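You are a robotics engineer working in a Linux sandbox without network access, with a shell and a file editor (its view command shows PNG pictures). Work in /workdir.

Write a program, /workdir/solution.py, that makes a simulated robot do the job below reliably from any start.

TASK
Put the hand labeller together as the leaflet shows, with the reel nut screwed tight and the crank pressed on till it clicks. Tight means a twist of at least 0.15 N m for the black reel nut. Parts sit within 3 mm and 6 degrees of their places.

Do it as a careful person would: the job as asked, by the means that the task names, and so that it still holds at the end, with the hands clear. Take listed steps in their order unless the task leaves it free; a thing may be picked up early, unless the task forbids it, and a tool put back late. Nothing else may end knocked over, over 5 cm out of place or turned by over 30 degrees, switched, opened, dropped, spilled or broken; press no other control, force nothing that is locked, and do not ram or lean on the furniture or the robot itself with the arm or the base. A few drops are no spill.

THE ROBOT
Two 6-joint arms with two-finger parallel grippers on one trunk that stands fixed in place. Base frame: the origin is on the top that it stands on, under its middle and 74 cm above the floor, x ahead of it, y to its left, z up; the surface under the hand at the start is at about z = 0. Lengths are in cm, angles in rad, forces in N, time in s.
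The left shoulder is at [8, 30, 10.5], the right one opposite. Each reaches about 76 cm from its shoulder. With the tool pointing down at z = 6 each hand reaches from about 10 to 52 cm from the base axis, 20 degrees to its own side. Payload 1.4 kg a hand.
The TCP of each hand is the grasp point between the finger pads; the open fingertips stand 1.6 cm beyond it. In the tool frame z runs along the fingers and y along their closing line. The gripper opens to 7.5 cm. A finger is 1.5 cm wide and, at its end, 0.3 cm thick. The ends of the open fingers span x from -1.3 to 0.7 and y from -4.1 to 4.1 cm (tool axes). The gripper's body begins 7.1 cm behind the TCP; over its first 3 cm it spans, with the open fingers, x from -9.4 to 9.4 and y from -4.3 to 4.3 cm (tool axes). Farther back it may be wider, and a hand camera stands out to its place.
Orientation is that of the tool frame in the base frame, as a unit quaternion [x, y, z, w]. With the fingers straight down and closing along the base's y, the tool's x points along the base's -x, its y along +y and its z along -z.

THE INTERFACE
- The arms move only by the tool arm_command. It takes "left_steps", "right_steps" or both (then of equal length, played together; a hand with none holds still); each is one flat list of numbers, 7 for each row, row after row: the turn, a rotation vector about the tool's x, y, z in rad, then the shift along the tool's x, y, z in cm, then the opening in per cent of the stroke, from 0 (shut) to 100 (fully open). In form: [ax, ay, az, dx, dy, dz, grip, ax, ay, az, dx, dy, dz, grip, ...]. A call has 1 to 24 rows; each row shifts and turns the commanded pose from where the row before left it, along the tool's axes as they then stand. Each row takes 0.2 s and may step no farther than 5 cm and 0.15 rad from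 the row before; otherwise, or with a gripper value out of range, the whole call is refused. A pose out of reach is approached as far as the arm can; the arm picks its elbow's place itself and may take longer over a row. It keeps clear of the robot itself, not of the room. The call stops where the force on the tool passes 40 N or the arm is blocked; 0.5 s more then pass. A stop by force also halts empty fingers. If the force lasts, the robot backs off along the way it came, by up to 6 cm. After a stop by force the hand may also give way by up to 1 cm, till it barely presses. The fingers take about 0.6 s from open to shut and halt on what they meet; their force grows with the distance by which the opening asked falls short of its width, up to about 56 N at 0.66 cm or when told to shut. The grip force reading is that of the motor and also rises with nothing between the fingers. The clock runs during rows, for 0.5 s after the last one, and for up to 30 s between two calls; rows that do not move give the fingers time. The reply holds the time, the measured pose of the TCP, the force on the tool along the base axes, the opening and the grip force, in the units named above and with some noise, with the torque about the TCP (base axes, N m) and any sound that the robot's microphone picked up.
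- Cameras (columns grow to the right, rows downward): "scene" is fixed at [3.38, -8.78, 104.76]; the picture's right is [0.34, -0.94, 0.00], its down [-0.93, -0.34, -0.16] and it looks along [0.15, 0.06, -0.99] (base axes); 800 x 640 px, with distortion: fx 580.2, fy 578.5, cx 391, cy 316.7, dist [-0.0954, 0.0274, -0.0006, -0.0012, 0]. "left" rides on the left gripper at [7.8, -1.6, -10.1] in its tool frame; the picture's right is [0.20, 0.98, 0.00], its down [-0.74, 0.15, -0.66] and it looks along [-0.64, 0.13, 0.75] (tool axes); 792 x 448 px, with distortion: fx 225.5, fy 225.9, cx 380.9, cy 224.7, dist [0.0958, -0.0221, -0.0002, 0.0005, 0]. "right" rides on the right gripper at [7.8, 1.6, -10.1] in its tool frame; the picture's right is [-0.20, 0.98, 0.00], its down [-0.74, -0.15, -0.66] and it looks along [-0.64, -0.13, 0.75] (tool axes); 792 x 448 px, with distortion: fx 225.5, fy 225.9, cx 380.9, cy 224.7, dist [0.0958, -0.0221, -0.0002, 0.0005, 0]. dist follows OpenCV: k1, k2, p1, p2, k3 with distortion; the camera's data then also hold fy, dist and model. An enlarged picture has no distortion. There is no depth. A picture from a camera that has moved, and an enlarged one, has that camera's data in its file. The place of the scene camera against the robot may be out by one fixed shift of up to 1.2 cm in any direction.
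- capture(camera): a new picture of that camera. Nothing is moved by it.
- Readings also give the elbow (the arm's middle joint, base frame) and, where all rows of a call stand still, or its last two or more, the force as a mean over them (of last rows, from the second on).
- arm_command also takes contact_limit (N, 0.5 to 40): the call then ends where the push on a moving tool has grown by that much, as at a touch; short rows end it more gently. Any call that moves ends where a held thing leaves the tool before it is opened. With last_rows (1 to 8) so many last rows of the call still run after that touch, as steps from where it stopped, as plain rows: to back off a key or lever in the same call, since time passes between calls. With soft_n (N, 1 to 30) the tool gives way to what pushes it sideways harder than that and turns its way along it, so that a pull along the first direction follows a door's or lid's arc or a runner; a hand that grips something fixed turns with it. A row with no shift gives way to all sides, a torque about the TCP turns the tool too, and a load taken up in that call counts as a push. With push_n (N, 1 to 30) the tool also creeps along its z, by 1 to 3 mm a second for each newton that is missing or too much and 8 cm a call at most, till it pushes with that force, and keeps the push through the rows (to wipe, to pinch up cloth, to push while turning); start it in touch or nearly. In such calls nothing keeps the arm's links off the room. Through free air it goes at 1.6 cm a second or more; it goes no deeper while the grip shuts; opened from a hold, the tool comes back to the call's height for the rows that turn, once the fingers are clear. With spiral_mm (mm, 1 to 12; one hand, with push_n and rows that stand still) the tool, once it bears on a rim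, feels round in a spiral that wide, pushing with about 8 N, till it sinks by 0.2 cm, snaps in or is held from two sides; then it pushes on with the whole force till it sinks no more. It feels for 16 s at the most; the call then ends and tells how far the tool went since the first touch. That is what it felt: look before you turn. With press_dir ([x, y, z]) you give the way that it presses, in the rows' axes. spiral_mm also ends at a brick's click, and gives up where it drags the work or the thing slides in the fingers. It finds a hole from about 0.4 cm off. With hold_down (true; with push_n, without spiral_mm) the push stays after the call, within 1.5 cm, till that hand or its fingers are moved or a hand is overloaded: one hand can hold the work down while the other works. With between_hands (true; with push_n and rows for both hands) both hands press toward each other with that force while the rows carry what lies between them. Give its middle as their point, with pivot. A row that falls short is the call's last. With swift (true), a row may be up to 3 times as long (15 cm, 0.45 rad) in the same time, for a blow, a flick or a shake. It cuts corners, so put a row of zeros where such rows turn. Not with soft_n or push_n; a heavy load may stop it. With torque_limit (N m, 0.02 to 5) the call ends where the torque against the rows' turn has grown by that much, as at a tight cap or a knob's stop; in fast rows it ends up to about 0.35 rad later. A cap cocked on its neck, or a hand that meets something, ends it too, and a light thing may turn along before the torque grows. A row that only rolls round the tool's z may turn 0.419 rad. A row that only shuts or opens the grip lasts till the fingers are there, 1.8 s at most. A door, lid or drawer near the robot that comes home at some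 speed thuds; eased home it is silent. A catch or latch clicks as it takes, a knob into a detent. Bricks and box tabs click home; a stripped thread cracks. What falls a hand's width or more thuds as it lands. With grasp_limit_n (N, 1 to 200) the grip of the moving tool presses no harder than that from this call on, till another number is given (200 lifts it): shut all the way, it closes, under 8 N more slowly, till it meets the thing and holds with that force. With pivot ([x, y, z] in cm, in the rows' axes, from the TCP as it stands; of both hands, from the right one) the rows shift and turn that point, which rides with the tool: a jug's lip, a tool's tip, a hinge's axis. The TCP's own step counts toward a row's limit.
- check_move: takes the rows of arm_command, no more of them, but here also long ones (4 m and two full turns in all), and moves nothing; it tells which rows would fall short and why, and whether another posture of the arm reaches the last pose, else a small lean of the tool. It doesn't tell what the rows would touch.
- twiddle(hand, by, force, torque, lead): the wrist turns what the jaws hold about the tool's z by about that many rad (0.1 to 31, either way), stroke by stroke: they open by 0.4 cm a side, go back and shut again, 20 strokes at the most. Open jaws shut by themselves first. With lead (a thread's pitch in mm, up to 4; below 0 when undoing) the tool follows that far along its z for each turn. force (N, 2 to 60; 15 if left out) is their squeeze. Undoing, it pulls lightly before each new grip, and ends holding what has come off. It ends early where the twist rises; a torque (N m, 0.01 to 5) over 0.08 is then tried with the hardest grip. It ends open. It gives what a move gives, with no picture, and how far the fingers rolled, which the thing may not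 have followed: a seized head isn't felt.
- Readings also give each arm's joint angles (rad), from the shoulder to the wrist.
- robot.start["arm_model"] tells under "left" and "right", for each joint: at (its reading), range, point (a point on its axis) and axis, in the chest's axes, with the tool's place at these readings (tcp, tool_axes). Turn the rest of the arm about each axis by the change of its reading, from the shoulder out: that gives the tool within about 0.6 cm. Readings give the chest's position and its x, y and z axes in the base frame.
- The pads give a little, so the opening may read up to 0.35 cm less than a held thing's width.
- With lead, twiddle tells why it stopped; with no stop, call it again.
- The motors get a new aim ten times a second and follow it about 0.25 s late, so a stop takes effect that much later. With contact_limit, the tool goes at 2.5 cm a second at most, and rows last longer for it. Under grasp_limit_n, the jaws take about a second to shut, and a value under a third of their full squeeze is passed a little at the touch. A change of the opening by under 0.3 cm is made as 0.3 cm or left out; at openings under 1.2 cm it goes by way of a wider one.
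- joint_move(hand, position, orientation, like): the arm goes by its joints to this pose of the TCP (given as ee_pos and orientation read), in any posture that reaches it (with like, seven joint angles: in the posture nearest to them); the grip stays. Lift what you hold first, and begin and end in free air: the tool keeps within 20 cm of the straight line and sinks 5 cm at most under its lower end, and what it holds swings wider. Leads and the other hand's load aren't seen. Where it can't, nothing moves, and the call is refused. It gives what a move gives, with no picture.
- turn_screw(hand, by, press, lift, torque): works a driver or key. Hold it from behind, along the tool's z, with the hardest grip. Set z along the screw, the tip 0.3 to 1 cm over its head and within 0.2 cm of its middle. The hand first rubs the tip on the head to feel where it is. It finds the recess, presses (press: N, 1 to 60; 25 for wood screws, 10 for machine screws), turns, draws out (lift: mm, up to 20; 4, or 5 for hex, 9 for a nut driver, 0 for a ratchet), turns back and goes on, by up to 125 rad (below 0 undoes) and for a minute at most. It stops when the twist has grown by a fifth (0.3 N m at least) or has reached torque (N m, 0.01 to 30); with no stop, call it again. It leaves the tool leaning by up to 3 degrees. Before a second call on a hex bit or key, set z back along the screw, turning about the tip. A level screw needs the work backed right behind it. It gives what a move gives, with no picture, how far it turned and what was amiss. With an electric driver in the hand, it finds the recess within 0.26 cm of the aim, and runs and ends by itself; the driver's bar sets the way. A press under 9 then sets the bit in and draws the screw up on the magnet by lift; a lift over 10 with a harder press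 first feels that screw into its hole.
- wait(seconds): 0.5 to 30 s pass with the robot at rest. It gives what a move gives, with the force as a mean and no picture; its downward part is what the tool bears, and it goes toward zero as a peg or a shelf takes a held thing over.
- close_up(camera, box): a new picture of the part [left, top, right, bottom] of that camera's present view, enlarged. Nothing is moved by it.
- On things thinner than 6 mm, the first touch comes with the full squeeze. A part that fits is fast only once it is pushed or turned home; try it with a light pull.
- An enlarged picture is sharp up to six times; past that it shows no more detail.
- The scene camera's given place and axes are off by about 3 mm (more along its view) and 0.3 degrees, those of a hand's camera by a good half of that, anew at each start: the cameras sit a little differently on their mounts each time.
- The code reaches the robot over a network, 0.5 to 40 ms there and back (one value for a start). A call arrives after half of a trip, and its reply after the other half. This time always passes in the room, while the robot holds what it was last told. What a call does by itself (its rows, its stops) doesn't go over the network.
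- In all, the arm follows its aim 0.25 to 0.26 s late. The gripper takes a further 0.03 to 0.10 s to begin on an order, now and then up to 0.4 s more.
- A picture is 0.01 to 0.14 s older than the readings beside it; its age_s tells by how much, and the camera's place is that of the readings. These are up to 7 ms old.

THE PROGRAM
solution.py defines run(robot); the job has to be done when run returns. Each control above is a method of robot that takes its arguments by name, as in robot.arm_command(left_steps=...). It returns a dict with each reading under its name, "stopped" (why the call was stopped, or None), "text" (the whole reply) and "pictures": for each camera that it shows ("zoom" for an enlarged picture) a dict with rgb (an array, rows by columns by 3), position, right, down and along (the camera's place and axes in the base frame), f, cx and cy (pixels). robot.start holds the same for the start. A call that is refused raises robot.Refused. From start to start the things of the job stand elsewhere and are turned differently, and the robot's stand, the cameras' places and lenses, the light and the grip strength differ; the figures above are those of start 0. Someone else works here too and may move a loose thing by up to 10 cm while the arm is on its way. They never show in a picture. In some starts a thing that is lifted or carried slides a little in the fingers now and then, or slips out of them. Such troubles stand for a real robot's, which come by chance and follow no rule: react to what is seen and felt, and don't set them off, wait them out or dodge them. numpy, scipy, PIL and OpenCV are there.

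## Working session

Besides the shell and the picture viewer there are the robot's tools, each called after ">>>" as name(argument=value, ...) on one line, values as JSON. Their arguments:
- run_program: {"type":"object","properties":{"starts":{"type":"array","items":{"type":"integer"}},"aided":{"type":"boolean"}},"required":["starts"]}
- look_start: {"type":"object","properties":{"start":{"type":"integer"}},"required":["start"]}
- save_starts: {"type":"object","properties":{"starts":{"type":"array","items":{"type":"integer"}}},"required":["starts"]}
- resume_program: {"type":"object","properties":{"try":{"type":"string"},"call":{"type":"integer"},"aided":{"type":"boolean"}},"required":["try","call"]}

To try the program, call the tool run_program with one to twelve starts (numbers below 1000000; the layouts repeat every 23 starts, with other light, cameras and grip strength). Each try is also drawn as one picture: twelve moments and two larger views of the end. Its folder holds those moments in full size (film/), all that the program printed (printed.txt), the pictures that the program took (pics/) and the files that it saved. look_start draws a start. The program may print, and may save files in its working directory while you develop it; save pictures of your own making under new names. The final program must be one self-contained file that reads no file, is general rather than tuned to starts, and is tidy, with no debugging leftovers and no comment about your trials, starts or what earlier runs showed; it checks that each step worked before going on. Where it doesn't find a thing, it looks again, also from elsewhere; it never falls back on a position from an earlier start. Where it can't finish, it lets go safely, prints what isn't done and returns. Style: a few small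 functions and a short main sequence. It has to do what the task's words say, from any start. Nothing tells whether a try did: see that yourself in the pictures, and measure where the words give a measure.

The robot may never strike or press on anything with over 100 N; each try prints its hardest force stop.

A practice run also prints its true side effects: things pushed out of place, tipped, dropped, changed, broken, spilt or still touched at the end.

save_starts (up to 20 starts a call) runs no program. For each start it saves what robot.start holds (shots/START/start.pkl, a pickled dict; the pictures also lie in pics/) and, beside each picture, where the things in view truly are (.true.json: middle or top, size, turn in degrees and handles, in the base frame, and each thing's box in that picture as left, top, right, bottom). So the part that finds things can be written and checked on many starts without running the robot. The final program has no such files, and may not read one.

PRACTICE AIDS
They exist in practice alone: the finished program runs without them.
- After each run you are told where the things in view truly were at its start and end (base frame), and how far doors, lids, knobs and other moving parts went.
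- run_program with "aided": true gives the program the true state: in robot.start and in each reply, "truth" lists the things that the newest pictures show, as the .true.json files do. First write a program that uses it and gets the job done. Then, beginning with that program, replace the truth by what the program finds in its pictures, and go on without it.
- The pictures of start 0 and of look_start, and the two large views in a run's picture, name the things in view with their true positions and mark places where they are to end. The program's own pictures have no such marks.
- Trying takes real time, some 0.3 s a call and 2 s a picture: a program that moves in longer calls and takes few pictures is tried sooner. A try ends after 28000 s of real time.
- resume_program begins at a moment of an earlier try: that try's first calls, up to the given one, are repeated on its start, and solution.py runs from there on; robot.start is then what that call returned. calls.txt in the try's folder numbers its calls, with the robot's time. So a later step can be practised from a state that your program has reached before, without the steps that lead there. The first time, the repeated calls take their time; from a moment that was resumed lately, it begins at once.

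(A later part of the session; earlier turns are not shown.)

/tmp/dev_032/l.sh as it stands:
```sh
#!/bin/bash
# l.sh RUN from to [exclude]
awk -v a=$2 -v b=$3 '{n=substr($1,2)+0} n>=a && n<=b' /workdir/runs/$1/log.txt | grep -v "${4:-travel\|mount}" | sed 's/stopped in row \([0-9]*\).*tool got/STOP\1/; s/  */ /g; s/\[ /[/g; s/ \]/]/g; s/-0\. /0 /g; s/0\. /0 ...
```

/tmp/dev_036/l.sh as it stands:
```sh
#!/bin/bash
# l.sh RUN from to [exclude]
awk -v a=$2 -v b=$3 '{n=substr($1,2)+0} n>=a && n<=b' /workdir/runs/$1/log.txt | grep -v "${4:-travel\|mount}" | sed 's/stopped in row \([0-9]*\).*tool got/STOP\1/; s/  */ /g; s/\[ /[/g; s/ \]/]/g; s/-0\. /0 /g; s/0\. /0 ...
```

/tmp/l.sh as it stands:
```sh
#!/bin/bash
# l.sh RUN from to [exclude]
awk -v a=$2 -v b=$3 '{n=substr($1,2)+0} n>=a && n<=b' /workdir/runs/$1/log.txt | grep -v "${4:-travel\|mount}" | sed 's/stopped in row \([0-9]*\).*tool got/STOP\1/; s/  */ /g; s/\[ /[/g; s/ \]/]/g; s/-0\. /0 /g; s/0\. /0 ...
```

```bash
cd /workdir; python3 dev/summ.py 037;  bash /tmp/l.sh 037_start19 40 360 "travel\|mount\|settle\|eased\|sight\|park\|spot\|changed" 170 | cut -c1-170 | head -150
```

```text
037_start18 [198 t270 r251  | 34 plate 2.0r l20...DD.64 | 62 plate 2.1l l38...dDeD.65 | 89 plate 0.9r l0F..DD.70 | 115 plate 1.6l l10...DD.71 | 141 plate 1.1r l0...DD.71 | 165 plate 1.4l l10F..dDD.69
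037_start19 [359 t583 r651  | 34 plate 2.0r l20F [47 the peel plate slipped out of the fingers]<rest> | 70 plate 11.8l l52 [83 the peel plate isn't between the fingers as it sho] | 105 plate 11.1l l52<rest> | 108 plate 1.2r l10 [118 the peel plate isn't where it was] | 139 plate 9.2l l52<rest> | 142 plate 1.2r l10 [148 the peel plate isn't where it was]<rest> | 169 plate 8.9l l45 [181 the peel plate slipped out of the fingers] | 202 plate 9.9l l59 [206 the peel plate isn't where it was] | 228 plate 9.6l l59 [238 the peel plate isn't where it was] | 282 plate 1.0r l0 [288 the peel plate isn't where it was] | 320 plate 0.9r l0<rest> | 322 plate 1.0r l0 [326 the peel plate isn't where it was] | 347 plate 1.2r l0<rest> | 350 plate 1.1r l0 [355 the peel plate isn't where it was]
[42 t73] measure peel plate flat 0.65 free 0.60 seen 81 [46.06 -7.92 0.74] free-flat [0.03 0.01 0.01 0.03 0.32 -0.24] 
[44 t75] gripped 0.21 59.6 [0 0 0 0.17 -0.08 0.03]
[46 t77] load plain 0.57 free 0.78 seen 64 w 0.21 plain [0 0 0.01 -0.05 0 -0.04] free [0 0 0 -0.16 0.01 -0.11] 
[47 t79] TROUBLE the peel plate slipped out of the fingers
[54 t88] base [33.16 -2.05 1.12] [0.4 0.1 -90.] 0.55
[56 t88] plate 0.29 [0.01 -0.08 -0.] [0 -0.3 -0.2] 
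[64 t88] search peel plate 0.56 [29.51 -5.5 0.52] [71.6 71. 69.1] 
[70 t105] measure peel plate flat 0.57 free 0.00 seen 32 [29.05 -5.24 2.46] free-flat [0.02 0.04 0.01 0.45 -0.27 -1.94] 
[70 t105] measure peel plate flat 0.58 free 0.79 seen 34 [32.36 -5.24 1.99] free-flat [0.02 0.44 0.01 -0.1 0.01 -0.44] 
[70 t105] OTHER REST
[70 t105] plan peel plate cost 11.8 left lean 52 grip 3.0 seat tilt 13
[75 t134] measure peel plate flat 0.46 free 0.80 seen 50 [32.27 -5.34 2.07] free-flat [-0.03 0.48 -0.03 -0.16 -0.06 -0.43] 
[75 t134] measure peel plate flat 0.50 free 0.72 seen 60 [32.42 -5.33 2.45] free-flat [-0.01 0.26 -0.03 -0.01 -0.05 -0.06] 
[78 t136] measure peel plate flat 0.41 free 0.76 seen 54 [32.19 -5.31 2.14] free-flat [-0.03 0.51 -0.04 -0.25 -0.04 -0.38] 
[81 t139] measure peel plate flat 0.40 free 0.80 seen 63 [32.24 -5.29 2.21] free-flat [-0.03 0.48 -0.04 -0.22 -0.03 -0.3] 
[83 t142] gripped 0.0 46.3 [0 0.01 0 0.06 -0.02 -0.08]
[83 t142] TROUBLE the peel plate isn't between the fingers as it should be
[91 t154] base [33.14 -2.05 1.12] [0.3 0 -89.9] 0.61
[93 t154] plate 0.33 [0.02 -0.08 -0.] [0 -0.3 -0.2] 
[101 t154] search peel plate 0.61 [33.26 -5.68 0.77] [66.6 -65.1 -71.5] 
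[105 t165] measure peel plate flat 0.38 free 0.00 seen 29 [32.72 -5.46 2.43] free-flat [0.01 0.08 0.01 0.53 -0.22 -1.67] 
[105 t165] measure peel plate flat 0.35 free 0.07 seen 32 [27.2 -7.7 2.4] free-flat [-0.01 1.03 -0.05 0.22 0.19 1.91] 
[105 t165] plan peel plate cost 11.1 left lean 52 grip 3.0 seat tilt 38
[108 t189] measure peel plate flat 0.57 free 0.63 seen 28 [32.8 -5.39 2.48] free-flat [0.02 -0.01 0.03 -0.01 0.05 0.01] 
[108 t189] measure peel plate flat 0.65 free 0.64 seen 67 [25.77 -5.89 2.31] free-flat [0.01 -0.12 0.01 0.37 0.04 0.04] 
[108 t189] OTHER REST
[108 t189] plan peel plate cost 1.2 right lean 10 grip 0.3 seat tilt 10
[111 t200] measure peel plate flat 0.39 free 0.42 seen 64 [25.69 -5.88 2.3] free-flat [0 -0.06 0 0.07 -0.27 -0.02] 
[111 t200] measure peel plate flat 0.36 free 0.48 seen 30 [27.02 -3.92 2.39] free-flat [0.02 -0.02 0 0.01 -0.08 -0.06] 
[114 t203] measure peel plate flat 0.21 free 0.38 seen 80 [25.63 -5.62 1.79] free-flat [0 -0.06 0 0.04 -0.09 -0.55] 
[118 t207] measure peel plate flat 0.18 free 0.21 seen 112 [25.57 -5.65 2.28] free-flat [0.11 -0.04 0.01 -0.02 0.19 0.01] 
[118 t207] TROUBLE the peel plate isn't where it was
[125 t216] base [33.14 -2.05 1.12] [0.3 0 -89.9] 0.6
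[127 t216] plate 0.3 [0.02 -0.08 -0.] [0.1 -0.2 -0.3] 
[135 t216] search peel plate 0.61 [33.26 -5.68 0.77] [66.7 -65.1 -71.6] 
[139 t228] measure peel plate flat 0.42 free 0.00 seen 30 [32.82 -5.53 2.43] free-flat [0.01 0.08 0.01 0.44 -0.15 -1.65] 
[139 t228] measure peel plate flat 0.43 free 0.33 seen 29 [29.42 -5.6 2.43] free-flat [-0.05 0.33 -0.01 -0.41 0.2 1.59] 
[139 t228] plan peel plate cost 9.2 left lean 52 grip 3.0 seat tilt 38
[142 t255] measure peel plate flat 0.66 free 0.66 seen 26 [32.77 -5.48 2.42] free-flat [0 0.01 0.01 0.04 0.01 -0.02] 
[142 t255] measure peel plate flat 0.66 free 0.55 seen 67 [25.67 -5.9 2.24] free-flat [-0.02 -0.04 -0.02 0.09 -0.05 0.25] 
[142 t255] OTHER REST
[142 t255] plan peel plate cost 1.2 right lean 10 grip 0.3 seat tilt 10
[145 t265] measure peel plate flat 0.37 free 0.43 seen 65 [25.69 -5.88 2.23] free-flat [0 -0.04 0.01 0.07 -0.04 -0.06] 
[145 t265] measure peel plate flat 0.39 free 0.38 seen 44 [27.02 -3.22 2.44] free-flat [0 -0.06 0 0.01 -0.03 0.06] 
[148 t268] measure peel plate flat 0.23 free 0.24 seen 107 [25.61 -5.78 2.29] free-flat [0.01 -0.04 0.01 -0.2 -0.14 -0.08] 
[148 t268] TROUBLE the peel plate isn't where it was
[155 t277] base [33.14 -2.05 1.12] [0.3 0 -89.9] 0.6
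[157 t277] plate 0.42 [-0.56 -0.08 -0.01] [0 -1.3 -0.3] 
[165 t277] search peel plate 0.61 [33.26 -5.68 0.77] [66.6 -65.2 -71.5] 
[169 t289] measure peel plate flat 0.30 free 0.00 seen 0 [33.26 -5.68 0.77] free-flat [0.02 0.08 0.02 0.48 -0.23 -1.79] 
[169 t289] measure peel plate flat 0.35 free 0.68 seen 45 [29.54 -5.42 3.52] free-flat [-0.01 0.38 -0.01 0.18 0.09 1.01] 
[169 t289] OTHER REST
[169 t289] plan peel plate cost 8.9 left lean 45 grip 3.0 seat tilt 23
[172 t315] measure peel plate flat 0.62 free 0.83 seen 50 [32.89 -5.48 2.27] free-flat [-0.01 0.39 0 0.03 0.02 -0.17] 
[172 t315] measure peel plate flat 0.62 free 0.64 seen 61 [32.78 -5.51 2.49] free-flat [-0.02 0.29 -0.03 -0.09 -0.02 0.05] 
[174 t317] measure peel plate flat 0.63 free 0.82 seen 61 [32.89 -5.49 2.27] free-flat [-0.01 0.38 0 0.06 -0.01 -0.14] 
[179 t321] measure peel plate flat 0.61 free 0.75 seen 59 [32.92 -5.47 2.29] free-flat [0 0.38 0 0.07 0.01 -0.12] 
[180 t323] gripped 2.87 33.5 [0 0 0 -0.01 0.05 0.05]
[181 t325] TROUBLE the peel plate slipped out of the fingers
[188 t334] base [33.14 -2.05 1.12] [0.3 -0.1 -89.9] 0.61
[190 t334] plate 0.31 [0 -0.08 -0.01] [0 -0.2 -0.1] 
[198 t334] search peel plate 0.62 [34.87 -4.88 0.38] [83. -36. -39.1] 
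[202 t345] measure peel plate flat 0.85 free 0.00 seen 33 [34.36 -4.66 2.34] free-flat [0 0.03 0 0.51 -0.22 -1.95] 
[202 t345] measure peel plate flat 0.86 free 0.86 seen 35 [31.83 -6.93 2.36] free-flat [0 0 0 0 0 0.] 
[202 t345] plan peel plate cost 9.9 left lean 59 grip 3.0 seat tilt 31
[206 t372] measure peel plate flat 0.00 free 0.00 seen 0 [31.83 -6.93 2.36] free-flat [0 0 0 0 0 -0.09] 
[206 t372] measure peel plate flat 0.00 free 0.00 seen 0 [31.75 -6.89 2.09] free-flat [-0.03 0.01 0 0 0 -0.36] 
[206 t372] TROUBLE the peel plate isn't where it was
[214 t382] base [33.14 -2.05 1.12] [0.4 -0.1 -89.9] 0.61
[216 t382] plate 0.44 [-0.55 -0.08 -0.01] [0 -1.8 -0.6] 
[224 t382] search peel plate 0.63 [34.86 -4.87 0.39] [83. -35.9 -39.2] 
[228 t394] measure peel plate flat 0.65 free 0.00 seen 57 [34.34 -4.7 2.36] free-flat [-0.01 0.05 -0.01 0.52 -0.17 -1.97] 
[228 t394] measure peel plate flat 0.64 free 0.65 seen 64 [31.82 -6.99 2.32] free-flat [0 0 0 0 0 -0.01] 
[228 t394] plan peel plate cost 9.6 left lean 59 grip 3.0 seat tilt 30
[233 t422] measure peel plate flat 0.00 free 0.64 seen 19 [31.7 -6.94 2.31] free-flat [0 -0.01 0 -0.12 0.04 -0.14] 
[233 t422] measure peel plate flat 0.00 free 0.00 seen 0 [31.69 -6.88 2.07] free-flat [-0.05 0.01 0 0 0 -0.38] 
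[235 t424] measure peel plate flat 0.00 free 0.83 seen 54 [31.7 -6.89 2.1] free-flat [-0.04 -0.08 0 -0.12 0.09 -0.35] 
[238 t427] measure peel plate flat 0.00 free 0.00 seen 0 [31.7 -6.89 2.1] free-flat [-0.04 -0.08 0 -0.12 0.09 -0.35] 
[238 t427] TROUBLE the peel plate isn't where it was
[246 t438] base [33.14 -2.05 1.12] [0.3 0 -89.9] 0.61
[248 t438] plate 0.43 [-0.56 -0.07 -0.01] [0 -1.3 -0.3] 
[256 t438] search peel plate 0.38 None None
[258 t438] plate 0.31 [0.01 -0.08 -0.] [0 -0.3 -0.1] 
[266 t438] search peel plate 0.38 None None
[269 t444] plate 0.29 [0.01 -0.08 -0.] [0 -0.4 -0.2] 
[277 t444] search peel plate 0.54 [31.92 -31.31 0.42] [-2.9 0.8 -44.1] 
[282 t458] measure peel plate flat 0.60 free 0.44 seen 45 [31.85 -31.51 0.75] free-flat [-0.05 -0.05 -0.01 0.02 0.02 -0.38] 
[282 t458] measure peel plate flat 0.61 free 0.33 seen 47 [31.82 -31.55 4.13] free-flat [0.79 0.59 0.2 0.78 -1.05 -0.43] 
[282 t458] plan peel plate cost 1.0 right lean 0 grip 0.3 seat tilt 1
[284 t477] measure peel plate flat 0.45 free 0.46 seen 112 [32.03 -31.31 0.72] free-flat [-0.04 -0.03 0.01 0.13 -0.13 0.17] 
[284 t477] measure peel plate flat 0.36 free 0.59 seen 78 [31.7 -30.97 1.05] free-flat [-0.03 0.04 0.01 -0.07 0.05 0.25] 
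[286 t479] measure peel plate flat 0.30 free 0.43 seen 122 [32.05 -31.52 0.76] free-flat [-0.05 0.04 -0.01 -0.02 -0.26 0.21] 
[288 t481] measure peel plate flat 0.21 free 0.28 seen 129 [32.12 -31.52 0.86] free-flat [-0.07 -0.02 0 0.04 -0.32 0.36] 
[288 t481] TROUBLE the peel plate isn't where it was
[295 t490] base [33.14 -2.05 1.12] [0.4 0 -89.9] 0.61
[297 t490] plate 0.3 [0.01 -0.08 -0.01] [0 -0.3 -0.1] 
[305 t490] search peel plate 0.38 None None
[307 t490] plate 0.31 [0.01 -0.07 -0.] [0.1 -0.1 -0.1] 
[315 t490] search peel plate 0.50 [31.92 -31.31 0.41] [1.3 3.5 135.8] 
[320 t507] measure peel plate flat 0.41 free 0.63 seen 46 [31.87 -30.91 0.05] free-flat [0.09 -0.11 -0.01 0.1 -0.17 -0.86] 
[320 t507] measure peel plate flat 0.31 free 0.57 seen 56 [30.5 -30.05 2.51] free-flat [-1.01 0.98 -0.01 0.5 0.91 1.49] 
[320 t507] plan peel plate cost 0.9 right lean 0 grip 0.3 seat tilt 9
[322 t526] measure peel plate flat 0.59 free 0.43 seen 113 [31.73 -31.07 0.74] free-flat [-0.09 -0.04 0 0 0 -0.52] 
[322 t526] measure peel plate flat 0.33 free 0.47 seen 114 [31.92 -31.44 1.12] free-flat [-0.2 -0.1 0.02 0.4 -0.62 0.3] 
[322 t526] OTHER REST
[322 t526] plan peel plate cost 1.0 right lean 0 grip 0.3 seat tilt 13
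[324 t528] measure peel plate flat 0.27 free 0.51 seen 79 [31.95 -31.41 0.91] free-flat [-0.22 -0.05 0.02 0.28 -0.26 0.12] 
[324 t528] measure peel plate flat 0.26 free 0.53 seen 78 [31.94 -31.47 0.72] free-flat [-0.08 0.12 -0.01 -0.39 -0.16 -0.05] 
[326 t530] measure peel plate flat 0.10 free 0.21 seen 122 [31.98 -31.35 0.5] free-flat [-0.24 -0.11 0.03 0.26 -0.23 -0.3] 
[326 t530] TROUBLE the peel plate isn't where it was
[333 t539] base [33.14 -2.05 1.12] [0.4 0 -89.9] 0.62
[335 t539] plate 0.3 [0.01 -0.08 -0.] [0 -0.3 -0.1] 
[343 t539] search peel plate 0.40 [24.94 -24.45 1.] [-18.3 -5.2 -83.8] 
[347 t551] measure peel plate flat 0.57 free 0.10 seen 68 [24.79 -24.07 0.87] free-flat [-0.22 0.08 -0.1 0.05 -0.67 -0.11] 
[347 t551] measure peel plate flat 0.42 free 0.12 seen 46 [24.67 -25.33 0.9] free-flat [-1.33 -0.4 -0.06 0.73 -1.34 1.35] 
[347 t551] plan peel plate cost 1.2 right lean 0 grip 0.3 seat tilt 0
[350 t573] measure peel plate flat 0.21 free 0.37 seen 65 [24.83 -24.12 0.91] free-flat [0.01 -0.09 0.01 0.17 -0.13 0.13] 
[350 t573] measure peel plate flat 0.32 free 0.49 seen 66 [24.69 -25.08 0.78] free-flat [-0.07 -0.11 0 0.03 0.02 0.02] 
[350 t573] OTHER REST
[350 t573] plan peel plate cost 1.1 right lean 0 grip 0.3 seat tilt 7
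[352 t575] measure peel plate flat 0.25 free 0.48 seen 56 [24.75 -24.91 0.81] free-flat [-0.04 -0.16 -0.01 0.2 0.25 -0.05] 
[352 t575] measure peel plate flat 0.29 free 0.44 seen 91 [26.07 -23.03 1.39] free-flat [0.12 -0.12 0 -0.03 -0.05 0.32] 
[355 t578] measure peel plate flat 0.07 free 0.31 seen 83 [24.73 -25. 1.18] free-flat [-0.02 -0.15 0 0.19 0.14 0.34] 
[355 t578] TROUBLE the peel plate isn't where it was
```

```bash
cd /workdir; ls runs/037_start19/dbg | tr '\n' ' '; cat dev/show.py; cat dev/d_vision.py dev/e_finding.py
```

```text
0011_base0.jpg 0013_base0.jpg 0016_base0.jpg 0018_base0.jpg 0025_base0.jpg 0027_base0.jpg 0029_base0.jpg 0031_base0.jpg 0034_plate0.jpg 0036_measure0.jpg 0038_measure0.jpg 0042_measure0.jpg 0046_load0.jpg 0056_plate0.jpg 0057_find0.jpg 0070_measure0.jpg 0075_measure0.jpg 0078_measure0.jpg 0081_measure0.jpg 0093_plate0.jpg 0094_find0.jpg 0105_measure0.jpg 0108_measure0.jpg 0111_measure0.jpg 0114_measure0.jpg 0118_measure0.jpg 0127_plate0.jpg 0128_find0.jpg 0139_measure0.jpg 0142_measure0.jpg 0145_measure0.jpg 0148_measure0.jpg 0157_plate0.jpg 0158_find0.jpg 0169_measure0.jpg 0172_measure0.jpg 0174_measure0.jpg 0179_measure0.jpg 0190_plate0.jpg 0191_find0.jpg 0202_measure0.jpg 0206_measure0.jpg 0216_plate0.jpg 0217_find0.jpg 0228_measure0.jpg 0233_measure0.jpg 0235_measure0.jpg 0238_measure0.jpg 0248_plate0.jpg 0258_plate0.jpg 0269_plate0.jpg 0275_find0.jpg 0282_measure0.jpg 0284_measure0.jpg 0286_measure0.jpg 0288_measure0.jpg 0297_plate0.jpg 0307_plate0.jpg 0312_find0.jpg 0320_measure0.jpg 0322_measure0.jpg 0324_measure0.jpg 0326_measure0.jpg 0335_plate0.jpg 0343_find0.jpg 0347_measure0.jpg 0350_measure0.jpg 0352_measure0.jpg 0355_measure0.jpg import sys,glob,cv2
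sys.path.insert(0,'/workdir/dev'); import sheet
run=glob.glob(f'/workdir/runs/{sys.argv[1]}*')[0]; fs=[]
for p in sys.argv[2:]:
    if p.startswith('x'): continue
    fs+=sorted(glob.glob(f'{run}/dbg/*{p}*'))
sc=[float(a[1:]) for a in sys.argv[2:] if a.startswith('x')] or [.6]
ims=[]
for f in fs:
    im=cv2.imread(f)[...,::-1].copy(); cv2.putText(im,f.split('/')[-1],(5,25),0,.8,(255,255,0),2); ims.append(im)
sheet.sheet(ims,'/workdir/pics/s.png',3 if sc[0]<.7 else 2,sc[0]); print(len(ims))


# ---------------------------------------------------------------- fitting shapes to pictures

class View:
    """An enlarged (undistorted) picture with its camera's pose, and the bodies that may hide things in it."""

    def __init__(self, picture, camera=None, screens=()):
        self.camera = camera_pose(picture) if camera is None else camera
        self.f, self.centre = picture["f"], np.array([picture["cx"], picture["cy"]])
        self.image, self.screens = picture["rgb"].astype(np.float32), list(screens)
        self.size = np.array(self.image.shape[1::-1])
        self.slopes = {}

    def behind(self, screens):
        """The same view with more bodies that may hide things."""
        view = copy.copy(self)
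        view.screens = self.screens + screens
        return view

    def project(self, points):
        local = place(inv(self.camera), points)
        return self.f * local[..., :2] / np.maximum(local[..., 2:], 1e-3) + self.centre

    def scale(self, at):
        """Pixels per cm at a pose."""
        return self.f / norm(at[:3, 3] - self.camera[:3, 3])

    def ray(self, pixels):
        flat = (np.asarray(pixels, float) - self.centre) / self.f
        return np.concatenate([flat, np.ones_like(flat[..., :1])], -1) @ self.camera[:3, :3].T

    def on_level(self, pixels, height):
        ray = self.ray(pixels)
        return self.camera[:3, 3] + ray * (height - self.camera[2, 3]) / ray[..., 2:]

    def holds(self, pixels, border=3):
        return ((pixels > border) & (pixels < self.size - 1 - border)).all(-1)

    def edge_strength(self, pixels, normals, level):
        """Colour change across the normals at pixels (points x steps x 2), in units of the picture's grain."""
        if level not in self.slopes:
            image = self.image
            for _ in range(level):
                image = cv2.pyrDown(image)
            image = cv2.GaussianBlur(image, (0, 0), 0.8)
            gx, gy = cv2.Sobel(image, -1, 1, 0), cv2.Sobel(image, -1, 0, 1)
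            self.slopes[level] = gx, gy, np.median(norm(gx[::3, ::3], axis=2)) + 1.5
        gx, gy, grain = self.slopes[level]
        at = (pixels / 2 ** level).astype(np.float32)
        gx, gy = (cv2.remap(g, at, None, cv2.INTER_LINEAR) for g in (gx, gy))
        nx, ny = normals.T[:, :, None, None].astype(np.float32)
        across, along = norm(gx * nx + gy * ny, axis=2), norm(gy * nx - gx * ny, axis=2)
        return np.maximum(across - along, 0) * self.holds(pixels) / grain


def camera_pose(picture):
    axes = Rotation.from_matrix(np.column_stack([picture["right"], picture["down"], picture["along"]]))
    return pose(picture["position"], axes.as_rotvec())


def enlarge(robot, name, camera, points=None):
    """An enlarged picture of the part of a camera's view that holds these points, or of all of it."""
    lens = robot.start["pictures"][name]
    size = np.array(lens["rgb"].shape[1::-1])
    low, high = np.zeros(2), size
    if points is not None:
        local = place(inv(camera), points)
        flat = np.clip(local[:, :2] / np.maximum(local[:, 2:], 0.1), -1.6, 1.6)
        square = np.sum(flat ** 2, 1, keepdims=True)
        pixels = flat * (1 + lens["dist"][0] * square + lens["dist"][1] * square ** 2) * lens["f"] + (lens["cx"], lens["cy"])
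        low, high = np.clip(pixels.min(0), 0, size), np.clip(pixels.max(0), 0, size)
    half = size / 2 * np.clip(1.1 * ((high - low) / size).max(), 1 / 6, 1)
    middle = np.clip((low + high) / 2, half, size - half)
    return robot.close_up(camera=name, box=[int(v) for v in np.r_[middle - half, middle + half]])["pictures"]["zoom"]


def around(middle, radius):
    return middle + radius * np.vstack([np.eye(3), -np.eye(3)])


def contour(view, shape, at, spacing):
    """The visible edge points of a shape at a pose: places and directions in its own frame, and weights."""
    eye = place(inv(at), view.camera[:3, 3])
    found = [solid.outline(eye, spacing * min(1.0, solid.radius ** 0.5) if solid.weight else np.inf) for solid in shape]
    points, tangents = (np.concatenate(part) for part in zip(*found))
    owner = np.repeat(np.arange(len(shape)), [len(p) for p, _ in found])
    world = place(at, points)
    keep = view.holds(view.project(world)) & (norm(np.cross(tangents, unit(eye - points)), axis=1) > 0.15)
    for index, solid in enumerate(shape):
        keep &= ~solid.hides(points, eye, -0.01) | (owner == index)
    for solids, where, margin in view.screens:
        back = inv(where)
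        for solid in solids:
            keep &= ~solid.hides(place(back, world), place(back, view.camera[:3, 3]), margin)
    view.last = owner[keep], np.concatenate([s.last[0] for s in shape])[keep], np.concatenate([s.last[1] for s in shape])[keep]  # DEV
    return points[keep], tangents[keep], np.array([solid.weight for solid in shape])[owner[keep]]


class Matches:
    """The picture's edges found within reach (cm) across a shape's contour."""

    STEPS = np.arange(-9, 10)

    def __init__(self, view, shape, at, reach, spacing):
        self.view = view
        self.points, tangents, self.weights = contour(view, shape, at, spacing)
        world = place(at, self.points)
        self.pixels = view.project(world)
        along = unit(view.project(world + 0.01 * tangents @ at[:3, :3].T) - self.pixels)
        self.normals = along[:, ::-1] * [1, -1]
        cells = (self.pixels // (1.5 * spacing * view.scale(at))) @ (1, 1j)
        _, cell, crowd = np.unique(cells, return_inverse=True, return_counts=True)
        self.lengths = self.weights / crowd[cell]  # edges that fall together in the picture count once
        self.offsets = self.strength = np.zeros((len(world), len(self.STEPS) - 2))
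        self.stride = 1.0
        if len(world):
            self.stride = max(0.7, reach * view.f / np.median(norm(world - view.camera[:3, 3], axis=1)) / 8)
            line = self.pixels[:, None] + self.stride * self.STEPS[:, None] * self.normals[:, None]
            s = view.edge_strength(line, self.normals, int(np.clip(np.log2(self.stride) + 0.2, 0, 4)))
            before, here, after = s[:, :-2], s[:, 1:-1], s[:, 2:]
            self.offsets = self.stride * (self.STEPS[1:-1] + 0.5 * (before - after) / np.minimum(before - 2 * here + after, -1e-6))
            self.strength = ((here > before) & (here >= after)) * here ** 2 / (here ** 2 + 25)
            self.strength *= np.sqrt(here / (here.max(1, keepdims=True) + 1e-6))

    def pull(self, at, width):
        """Per point: the way (pixels) to the likely edge, the trust in it, and how a step of the pose moves it."""
        world = place(at, self.points)
        shift = np.sum((self.view.project(world) - self.pixels) * self.normals, 1)
        miss = self.offsets - shift[:, None]
        chance = self.strength * np.exp(-0.5 * (miss / (width * self.stride)) ** 2)
        total = chance.sum(1)
        local = place(inv(self.view.camera), world)
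        slope = np.column_stack([self.normals, -np.sum(self.normals * local[:, :2], 1) / local[:, 2]])
        slope = (self.view.f / local[:, 2:] * slope) @ self.view.camera[:3, :3].T
        jacobian = np.hstack([np.cross(world - at[:3, 3], slope), slope])
        return (chance * miss).sum(1) / (total + 1e-9), total / (total + 0.15), jacobian


class Fit:
    """A fitted pose with its covariance; score is the share of the contour that lies on edges, merit grows with its length."""

    def __init__(self, at, cov, matches):
        trust = np.concatenate([match.pull(at, 0.8)[1] for match in matches])
        weights = np.concatenate([match.weights for match in matches])
        lengths = np.concatenate([match.lengths for match in matches])
        self.at, self.cov, self.seen, self.length = at, cov, weights.sum(), lengths.sum()
        self.score = trust @ weights / (self.seen + 1e-6)
        self.merit = (trust - 0.25) @ lengths


def fit(views, shape, prior, cov, reaches, start=None, spacing=None):
    """The pose near prior that lays the shape's contour on the edges of the pictures."""
    at, belief = (prior if start is None else start), inv(cov)
    for reach in reaches:
        matches = [Matches(view, shape, at, reach, spacing or min(0.3, 12 / view.scale(at))) for view in views]
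        for width in (4, 3, 2, 1.5, 1, 0.8, 0.8):
            information, wanted = belief.copy(), belief @ gap(at, prior)
            for match in matches:
                miss, trust, jacobian = match.pull(at, width)
                weighted = jacobian.T * (0.1 * trust * match.weights / (width * match.stride) ** 2)
                information += weighted @ jacobian
                wanted += weighted @ miss
            at = nudge(at, np.linalg.solve(information, wanted))
    return Fit(at, inv(information), matches)


def spread(turn, shift, lever=np.zeros(3)):
    """A covariance from the spreads of turn (rad) and shift (cm), each one number or three, of a point at lever."""
    carry = np.eye(6)
    carry[3:, :3] = np.cross(lever, np.eye(3)).T
    return carry @ np.diag(np.r_[np.ones(3) * turn, np.ones(3) * shift] ** 2) @ carry.T


def slide(view, shape, at, reach):
    """The merit and pose of a shape at the place, on its level and within reach (cm), where it meets most edges."""
    match, stride = Matches(view, shape, at, 0.1, 0.35), 0.16 * view.scale(at)
    if not len(match.points):
        return -np.inf, at
    shifts = np.mgrid[-reach:reach:0.16, -reach:reach:0.16].reshape(2, -1).T * view.scale(at)
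    strength = view.edge_strength(match.pixels[:, None] + shifts, match.normals, int(np.clip(np.log2(stride) - 0.5, 0, 4)))
    merits = match.lengths @ (strength / (strength + 12) - 0.25)
    return merits.max(), pose(view.on_level(view.project(at[:3, 3]) + shifts[merits.argmax()], at[2, 3]) - at[:3, 3]) @ at


def best_fit(views, shape, priors, cov, reaches, keep=3, jitters=0):
    """Fit roughly from each of several poses, and from random ones about them, then finely from the best."""
    steps = np.vstack([np.zeros(6), 0.7 * RANDOM.multivariate_normal(np.zeros(6), cov, jitters)])
    spacing = np.clip(30 / views[0].scale(priors[0]), 0.2, max(0.4, max(solid.radius for solid in shape) / 15))
    rough = [(fit(views, shape, prior, cov, reaches[:1], nudge(prior, step), spacing), prior) for prior in priors for step in steps]
    rough.sort(key=lambda pair: -pair[0].merit)
    return max((fit(views, shape, prior, cov, reaches[1:], first.at) for first, prior in rough[:keep]), key=lambda f: f.merit)


# ---------------------------------------------------------------- finding things by their colour

def likeness(colours, colour, darker=0.3, brighter=0.25, tint=0.06):
    """How well (0 to 1) colours match a colour, given how much darker, brighter or tinted they may look."""
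    seen, wanted = np.log(colours + 15), np.log(colour + 15)
    bright = (seen - wanted).mean(-1)
    hue = norm(seen - wanted - bright[..., None], axis=-1) / (tint * (1 + 6 * np.std(wanted, axis=-1) * 3 ** 0.5))
    return np.exp(-0.5 * (hue ** 2 + (bright / np.where(bright < 0, darker, brighter)) ** 2))


class Map:
    """A picture redrawn as the table seen from straight above, without what the robot (balls) hides."""

    CELL, LEVEL = 0.25, 1.6
    GRID = np.stack(np.meshgrid(np.arange(-4, 64, CELL), np.arange(-60, 60, CELL), LEVEL, indexing="ij"), -1)[:, :, 0]

    def __init__(self, view, balls):
        self.view = view
        hidden = np.zeros(view.image.shape[:2], np.uint8)
        for ball in balls[place(inv(view.camera), balls[:, :3])[:, 2] > balls[:, 3] + 1]:
            radius = ball[3] * view.f / norm(ball[:3] - view.camera[:3, 3])
            cv2.circle(hidden, view.project(ball[:3]).astype(int).tolist(), int(radius), 1, -1)
        pixels = view.project(self.GRID).astype(np.float32)
        self.shown = view.holds(pixels) & (cv2.remap(hidden, pixels, None, cv2.INTER_NEAREST) == 0)
        self.colours = cv2.remap(view.image, pixels, None, cv2.INTER_LINEAR) + 1

    def slab(self, tint, half_x, half_y, headings, height):
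        """The pose of the rectangle within whose rim a tint (weights of log red, green, blue) stands out most."""
        tinted = np.log(self.colours + 15) @ tint
        tinted = np.where(self.shown, np.clip(tinted - np.median(tinted[self.shown]), -0.25, 0.25), 0).astype(np.float32)
        reach = int((np.hypot(half_x, half_y) + 3) / self.CELL)
        cells = np.stack(np.mgrid[-reach:reach + 1, -reach:reach + 1], -1) * self.CELL
        found = []
        for heading in headings:
            core, inner, outer = (within(spin(Z, heading), cells, half_x + d, half_y + d) for d in (-2, 0, 2))
            kernel = (inner & ~core) / (inner & ~core).sum() - (outer & ~inner) / (outer & ~inner).sum()
            match = cv2.filter2D(tinted, -1, kernel, borderType=cv2.BORDER_CONSTANT)
            found.append((match.max(), *self.GRID[np.unravel_index(match.argmax(), match.shape)][:2], heading))
        _, x, y, heading = max(found)
        return pose((x, y, height), heading * Z)

    def balanced(self, board, base):
        """The map with the light's colour and unevenness taken out, and without the leaflet and the robot's stand."""
        ground = np.where(within(board, self.GRID, 33, 15)[..., None], WOOD, TABLE)
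        ground[within(base, self.GRID, 13, 7.5)] = GREEN
        self.shown &= ~within(board @ pose((0, 40, 0)), self.GRID, 25, 23) & (norm(self.GRID[..., :2], axis=2) > 5.5)
        self.shown &= within(board, self.GRID, 54, 35)
        for shoulder in SHOULDER.values():
            self.shown &= ~within(pose(shoulder - 6 * X), self.GRID, 10, 10.5)
        light = self.colours / ground
        light[~self.shown] = np.median(light[self.shown], axis=0) if self.shown.any() else 1
        self.colours /= cv2.resize(median_filter(light[3::6, 3::6], (13, 13, 1)), self.shown.shape[::-1])
        bare = likeness(self.colours, ground, 0.1, 0.06, 0.03)
        rim = within(board, self.GRID, 34, 16) & ~within(board, self.GRID, 32, 14)
        bare[rim] = np.maximum(*(likeness(self.colours[rim], colour, 0.1, 0.06, 0.03) for colour in (WOOD, TABLE)))
        self.odd, self.changed = (1 - bare) * self.shown, np.zeros(self.shown.shape)
        return self

    def compare(self, before):
        """Mark what has changed since an earlier map by the same camera."""
        self.changed = (1 - likeness(self.colours, before.colours, 0.07, 0.07, 0.04)) * self.shown * before.shown

    def like(self, kind, cells=...):
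        """How much cells look like a kind of part. The plate mirrors its surroundings, so it shows only as a change."""
        looks = 0.2 + 0.8 * self.changed[cells] if kind is PLATE else likeness(self.colours[cells], kind.colour)
        return looks * self.odd[cells]

    def spots(self, kind, taken, most):
        """Places, the likeliest first, where a patch of the kind's colour and size stands out on all sides."""
        like, size = self.like(kind), kind.shape[0].half[0] / self.CELL
        disc = cv2.getStructuringElement(cv2.MORPH_ELLIPSE, (2 * int(size) + 1,) * 2)
        rim = cv2.GaussianBlur(like + 0.3 * ~self.shown, (0, 0), 0.2 * size)
        ring = [np.roll(rim, ((1.3 * size + 3) * way[:2, 0]).round().astype(int), (0, 1)) for way in SPINS[::2]]
        contrast = cv2.filter2D(like, -1, disc / disc.sum()) - np.percentile(ring, 70, axis=0)
        for middle, radius in taken:
            contrast[norm(self.GRID - self.view.on_level(self.view.project(middle), self.LEVEL), axis=2) < radius] = 0
        while most and contrast.max() > 0.06:
            spot = self.GRID[np.unravel_index(contrast.argmax(), contrast.shape)]
            contrast[norm(self.GRID - spot, axis=2) < kind.shape[0].radius + 1] = 0
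            most -= 1
            yield spot

    def cells(self, points):
        cells = (self.view.on_level(self.view.project(points), self.LEVEL) - self.GRID[0, 0])[:, :2] / self.CELL
        return tuple(np.clip(cells.round().astype(int), 0, np.array(self.shown.shape) - 1).T)

    def shows(self, point):
        return self.shown[self.cells(around(point, 1.5))].all()

    def agreement(self, kind, at):
        """How well the colours within the outline of a part's first solid match the part."""
        solid = kind.shape[0]
        return self.like(kind, self.cells(place(at, solid.middle + 0.7 * (solid.points - solid.middle)))).mean()


def identify(view, kind, spot, ground, rests, reach):
    """The best fit of a part, resting in any of these ways, that shows its first solid within reach of spot."""
    fits = []
    for rest in rests:
        upright = kind.round and abs(rest[2, 2]) > 0.99
        poses = SPINS[:1 if upright else None] @ rest
        middles = place(poses, kind.shape[0].middle[None])[:, 0]
        poses[:, :3, 3] += view.on_level(view.project(spot), ground + middles[0, 2]) - middles
        slid = sorted((slide(view, kind.shape, at, reach) for at in poses), key=lambda pair: -pair[0])[:4]
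        fits.append(best_fit([view], kind.shape, [at for _, at in slid], spread(0.2, 0.45), (0.7, 0.4, 0.25, 0.15, 0.12),
                             jitters=14 if upright else 2))
    return first_unless_outdone(fits, 0.15)


def first_unless_outdone(fits, share):
    """The first of several fits, unless another has more merit by this share."""
    return max(fits, key=lambda f: f.merit + share * abs(f.merit) * (f is fits[0]))


def unspun(kind, at, like):
    """A round part's pose, turned about its own axis to be most like another."""
    turn = inv(at) @ like
    return at @ spin(Z, kind.round * np.arctan2(turn[1, 0] - turn[0, 1], turn[0, 0] + turn[1, 1]))


def laid_flat(kind, at, ground):
    """The pose nearest to at in which a part rests on a level surface."""
    ups = np.array([(rest @ twin)[2, :3] for rest in kind.rests for twin in kind.twins]) @ at[:3, :3].T
    up = ups[ups[:, 2].argmax()]
    flat = spin(unit(np.cross(up, Z)), angle_between(up, Z)) @ at
    flat[:2, 3] += (place(at, kind.middle) - place(flat, kind.middle))[:2]
    flat[2, 3] += ground - place(flat, kind.points)[:, 2].min()
    return flat


def track(views, kind, at, cov, drift=0.05):
    """Fit a part in one view after the other, whose places may drift by so many cm; the score is that of the last."""
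    for view in views:
        doubt = np.clip(np.trace(cov[3:, 3:]) ** 0.5 + kind.radius * np.trace(cov[:3, :3]) ** 0.5 / 3, 0.25, 1.2)
        reach = min(doubt, 0.8 * np.ptp(kind.points, axis=0).min())
        found = best_fit([view], kind.shape, [at], cov, np.geomspace(reach, 0.07, 4), jitters=int(18 * doubt ** 2 / reach))
        at = found.at = unspun(kind, found.at, at)
        cov = found.cov + spread(4 * DEG * drift, drift * np.array([1, 1, 0.5]))
    return found


def likelier(plain, free):
    """The fit with the tighter prior, unless the other is clearly better."""
    return plain if plain.merit > free.merit - 0.06 * free.length else free
```

View /workdir/runs/037_start19/film.png

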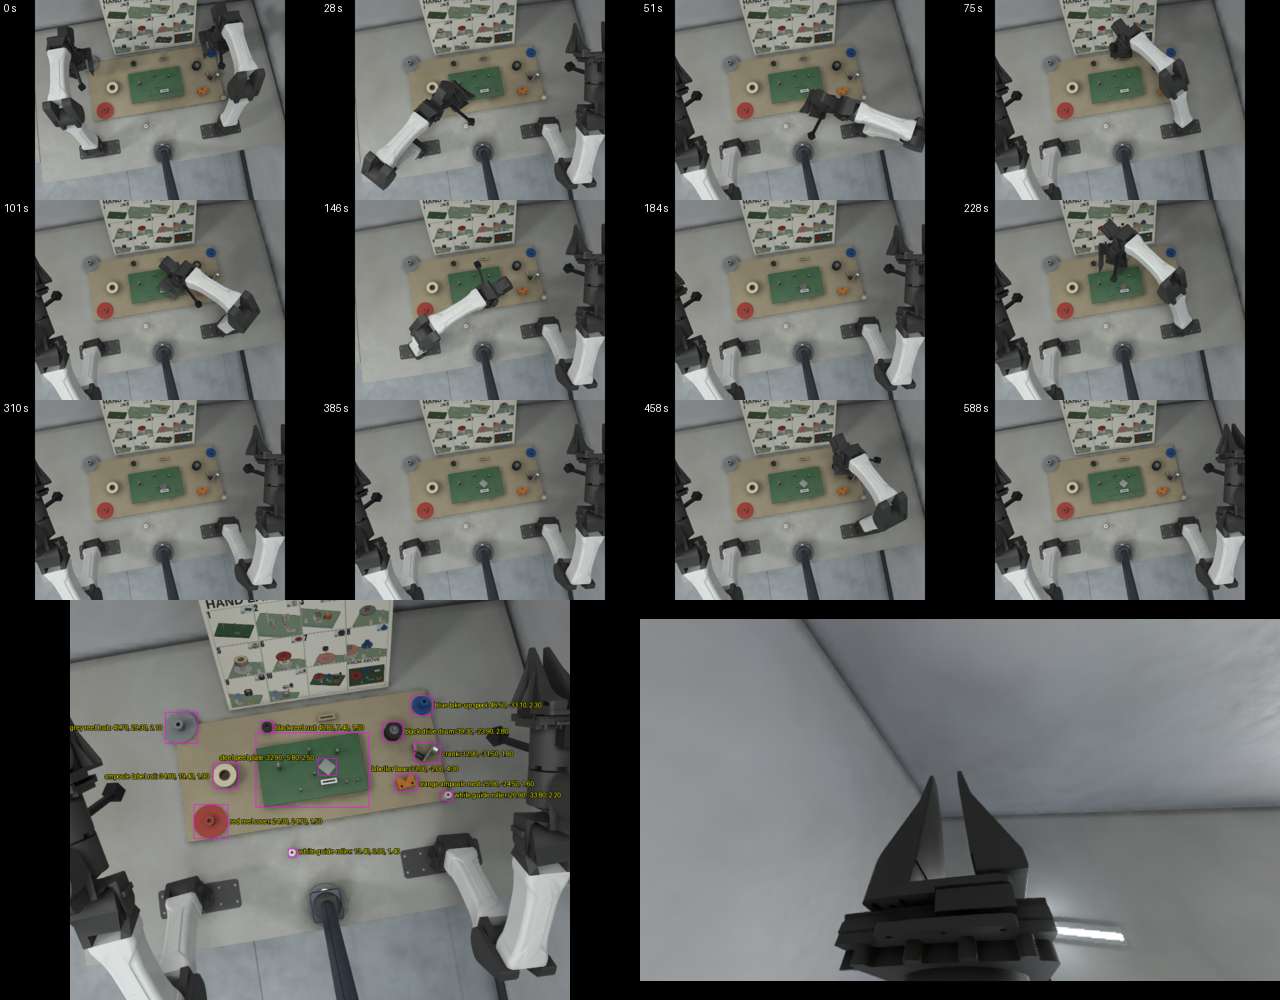

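```bash
cd /workdir; python3 dev/show.py 037_start19 0057_find 0070_m 0075_m 0081_m 0094_find 0108_m 0179_m 0191_find 0202_m 0206_m 0228_m 0235_m x.55; cat dev/g_bench.py
```

```text
12


# ---------------------------------------------------------------- what is where

class Thing:
    """A part at a pose; a doubtful one has to be seen from near by before it is taken."""

    def __init__(self, kind, at, doubtful=False):
        self.kind, self.at, self.doubtful = kind, at, doubtful

    @property
    def middle(self):
        return place(self.at, self.kind.middle)


def hull_of(balls):
    corners = np.array(list(itertools.product((-0.75, 0.75), repeat=3)))
    return Solid((balls[:, None, :3] + balls[:, None, 3:] * np.vstack([corners[[0, 3, 5, 6]], around(0, 1.1)])).reshape(-1, 3))


class Bench:
    """The arms, the board, the base with the parts fitted so far (in its frame), and the loose parts."""

    BASE_DOUBT = np.array([0.015, 1.0, 1.0])
    ROOM = [box((-60, 120), (-120, 120), (-5, 0)), *STAND]

    def __init__(self, robot):
        self.robot, self.arms = robot, [Arm(robot, hand) for hand in HANDS]
        self.camera = camera_pose(robot.start["pictures"]["scene"])
        self.board = self.furniture = self.base = self.first_survey = None
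        self.loose, self.fitted, self.mistaken = [], [], []
        self.cov = np.diag(np.r_[self.BASE_DOUBT, Kinematics.DOUBT, Kinematics.DOUBT] ** 2)

    def other(self, arm):
        return self.arms[arm is self.arms[0]]

    def missing(self, kind):
        """How many parts of a kind are neither fitted, held nor known to lie somewhere."""
        things = self.loose + self.fitted + [arm.held for arm in self.arms if arm.held]
        return sum(step.kind is kind for step in JOB) - sum(thing.kind is kind for thing in things)

    def known(self, kind):
        return [thing for thing in self.loose if thing.kind is kind]

    def failures(self, kind, point):
        """How often a part of this kind has turned out not to be at a point."""
        return sum(thing.kind is kind and norm(thing.middle - point) < 1.5 for thing in self.mistaken)

    def strike_off(self, thing):
        self.loose.remove(thing)
        self.mistaken.append(thing)

    def machine(self, but=None):
        return BASE + [solid for thing in self.fitted if thing is not but for solid in moved(thing.kind.shape, thing.at)]

    def bodies(self, arm=None, but=None, parked=False):
        """All that an arm must keep clear of, with the other arm where it is or where it parks."""
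        bodies = [(self.ROOM, np.eye(4))] + [(thing.kind.shape, thing.at) for thing in self.loose if thing is not but]
        if self.board is not None:
            bodies += [(self.furniture, self.board), (self.machine(but), self.base)]
        if arm:
            other = self.other(arm)
            bulk = other.balls(other.parkings()[0] if parked else other.q)
            bodies.append(([hull_of(balls + (0, 0, 0, 1.2 * parked)) for balls in bulk], np.eye(4)))
        return bodies

    def ground(self, point):
        """The height of the level surface under a point."""
        return BASE_FOOT + BASE_TOP if within(self.base, point, 13, 7.5) else BOARD_TOP * float(within(self.board, point, 33, 15))

    def supported(self, view, kind, at):
        """A part's pose, moved along the line of sight to the lowest place where it doesn't sink into anything."""
        ray, bodies = view.camera[:3, 3] - at[:3, 3], self.bodies()
        for height in np.arange(-0.4, 8, 0.2) - place(at, kind.points)[:, 2].min():
            tried = pose(ray * height / ray[2]) @ at
            points = place(tried, kind.filling)
            if points[:, 2].min() > 0 and gaps(np.pad(points, ((0, 0), (0, 1))), bodies, 0.0).min() > -0.35:
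                return pose(ray * 0.2 / ray[2]) @ tried
        return at

    def look(self, points=None):
        return View(enlarge(self.robot, "scene", self.camera, points), self.camera)

    def chart(self, view):
        return Map(view, np.vstack([balls + (0, 0, 0, margin) for arm in self.arms
                                    for balls, margin in zip(arm.balls(arm.q), (-0.6, 0.3, 0.5))]))

    def survey(self):
        """The scene camera's map of the table, compared with its first."""
        chart = self.chart(self.look()).balanced(self.board, self.base)
        self.first_survey = self.first_survey or chart
        chart.compare(self.first_survey)
        return chart

    def find_board(self):
        """Find the board and the leaflet behind it, and level the scene camera by the board."""
        view = self.look()
        guess = self.chart(view).slab((1, 0, -1), 33, 15, np.arange(-120, -59, 2.5) * DEG, 0)
        found = best_fit([view], BOARD, [guess], spread((0.01, 0.01, 0.03), 1), (2, 1, 0.6, 0.4), jitters=6)
        note("board", fmt(found.at), round(found.score, 2))  # DEV
        if found.score < 0.3:
            raise Trouble("the board isn't to be seen")
        guesses = found.at @ pose([(x, 27.3, 0) for x in (-4, 0, 4)])
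        leaflet = best_fit([view], LEAFLET, guesses, spread((0.003, 0.003, 0.03), (0.5, 2, 0.05)), (2, 1, 0.6, 0.4), jitters=4)
        note("leaflet", fmt(inv(found.at) @ leaflet.at), round(leaflet.score, 2))  # DEV
        self.furniture = BOARD + SURROUNDINGS + moved(LEAFLET, inv(found.at) @ leaflet.at)
        self.camera = levelled(found.at, 0) @ inv(found.at) @ self.camera
        return levelled(found.at, 0)

    def find_base(self):
        """Find the base, either way round, with the scene camera."""
        guess = self.chart(self.look()).slab((-0.5, 1, -0.5), 13, 7.5, np.arange(0, 180, 5) * DEG, BASE_FOOT)
        view = self.look(place(guess, BASE[0].points * 1.1))
        found = best_fit([view], self.machine(), guess @ SPINS[::12], spread((0.003, 0.003, 0.05), (1, 1, 0.02)), (1.5, 0.7, 0.4, 0.2), jitters=4)
        note("base", fmt(found.at), round(found.score, 2))  # DEV
        if found.score < 0.3:
            raise Trouble("the base isn't to be seen")
        self.base = levelled(found.at, BASE_FOOT)
        self.cov[:3], self.cov[:, :3] = 0, 0
        self.cov[:3, :3] = np.diag(self.BASE_DOUBT ** 2)

    def believe(self, step):
        """The base's pose and the arms' kinematics after a step in all that self.cov covers."""
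        return (nudge(self.base, np.r_[0, 0, step[:3], 0]),
                [Kinematics(arm.hand, arm.model.errors + part) for arm, part in zip(self.arms, np.split(step[3:], 2))])

    def sight_base(self, arm, views):
        """Fit the base in views from the hand's present pose, learn from it, and give the base's pose in the tool's frame."""
        tool = arm.tool
        self.cov[:3, :3] += np.diag([0.001, 0.02, 0.02]) ** 2

        def expected(step):
            base, models = self.believe(step)
            model = models[self.arms.index(arm)]
            return tool @ inv(model.tool(model.joints(arm.motors, arm.slack))) @ base

        step, noise = np.zeros(len(self.cov)), spread(0.15 * DEG, 0.05, tool[:3, 3] - self.base[:3, 3])
        slope = np.column_stack([gap(self.base, expected(d)) / 1e-4 for d in 1e-4 * np.eye(len(step))])
        doubt = slope @ self.cov @ slope.T + noise
        reach = np.clip(1.5 * np.trace(doubt[3:, 3:]) ** 0.5, 0.5, 3.5)
        hiding = [(thing.kind.shape, thing.at, 0.4) for thing in self.loose]
        hiding += [(arm.held.kind.shape, tool @ arm.hold, 0.15)] if arm.held else []
        shown = [view.behind(hiding) for view in views]
        for boldness in (1, 3):
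            found = best_fit(shown, self.machine(), [self.base], 4 * boldness * doubt, np.geomspace(reach, 0.1, 5),
                             jitters=int(8 * boldness * reach))
            if found.score > 0.55:
                break
        miss = gap(self.base, found.at)
        surprise = miss @ inv(doubt + found.cov) @ miss
        note("sight", arm.hand, f"score {found.score:.2f} seen {found.seen:.0f} reach {reach:.1f} chi {surprise:.0f}", fmt(inv(self.base) @ found.at))  # DEV
        picture("base", shown, [(self.machine(), found.at)])  # DEV
        if found.score < 0.45 or found.seen < 60:
            raise Trouble("the base isn't where it was")
        if surprise > 40:
            self.cov[:3, :3] += np.diag(miss[2:5] ** 2)
            noise *= 4
        gain = self.cov @ slope.T @ inv(slope @ self.cov @ slope.T + noise + found.cov)
        for _ in range(3):
            step = gain @ (gap(expected(step), found.at) + slope @ step)
        self.cov -= gain @ slope @ self.cov
        self.base, (self.arms[0].model, self.arms[1].model) = self.believe(step)
        return inv(tool) @ found.at
```

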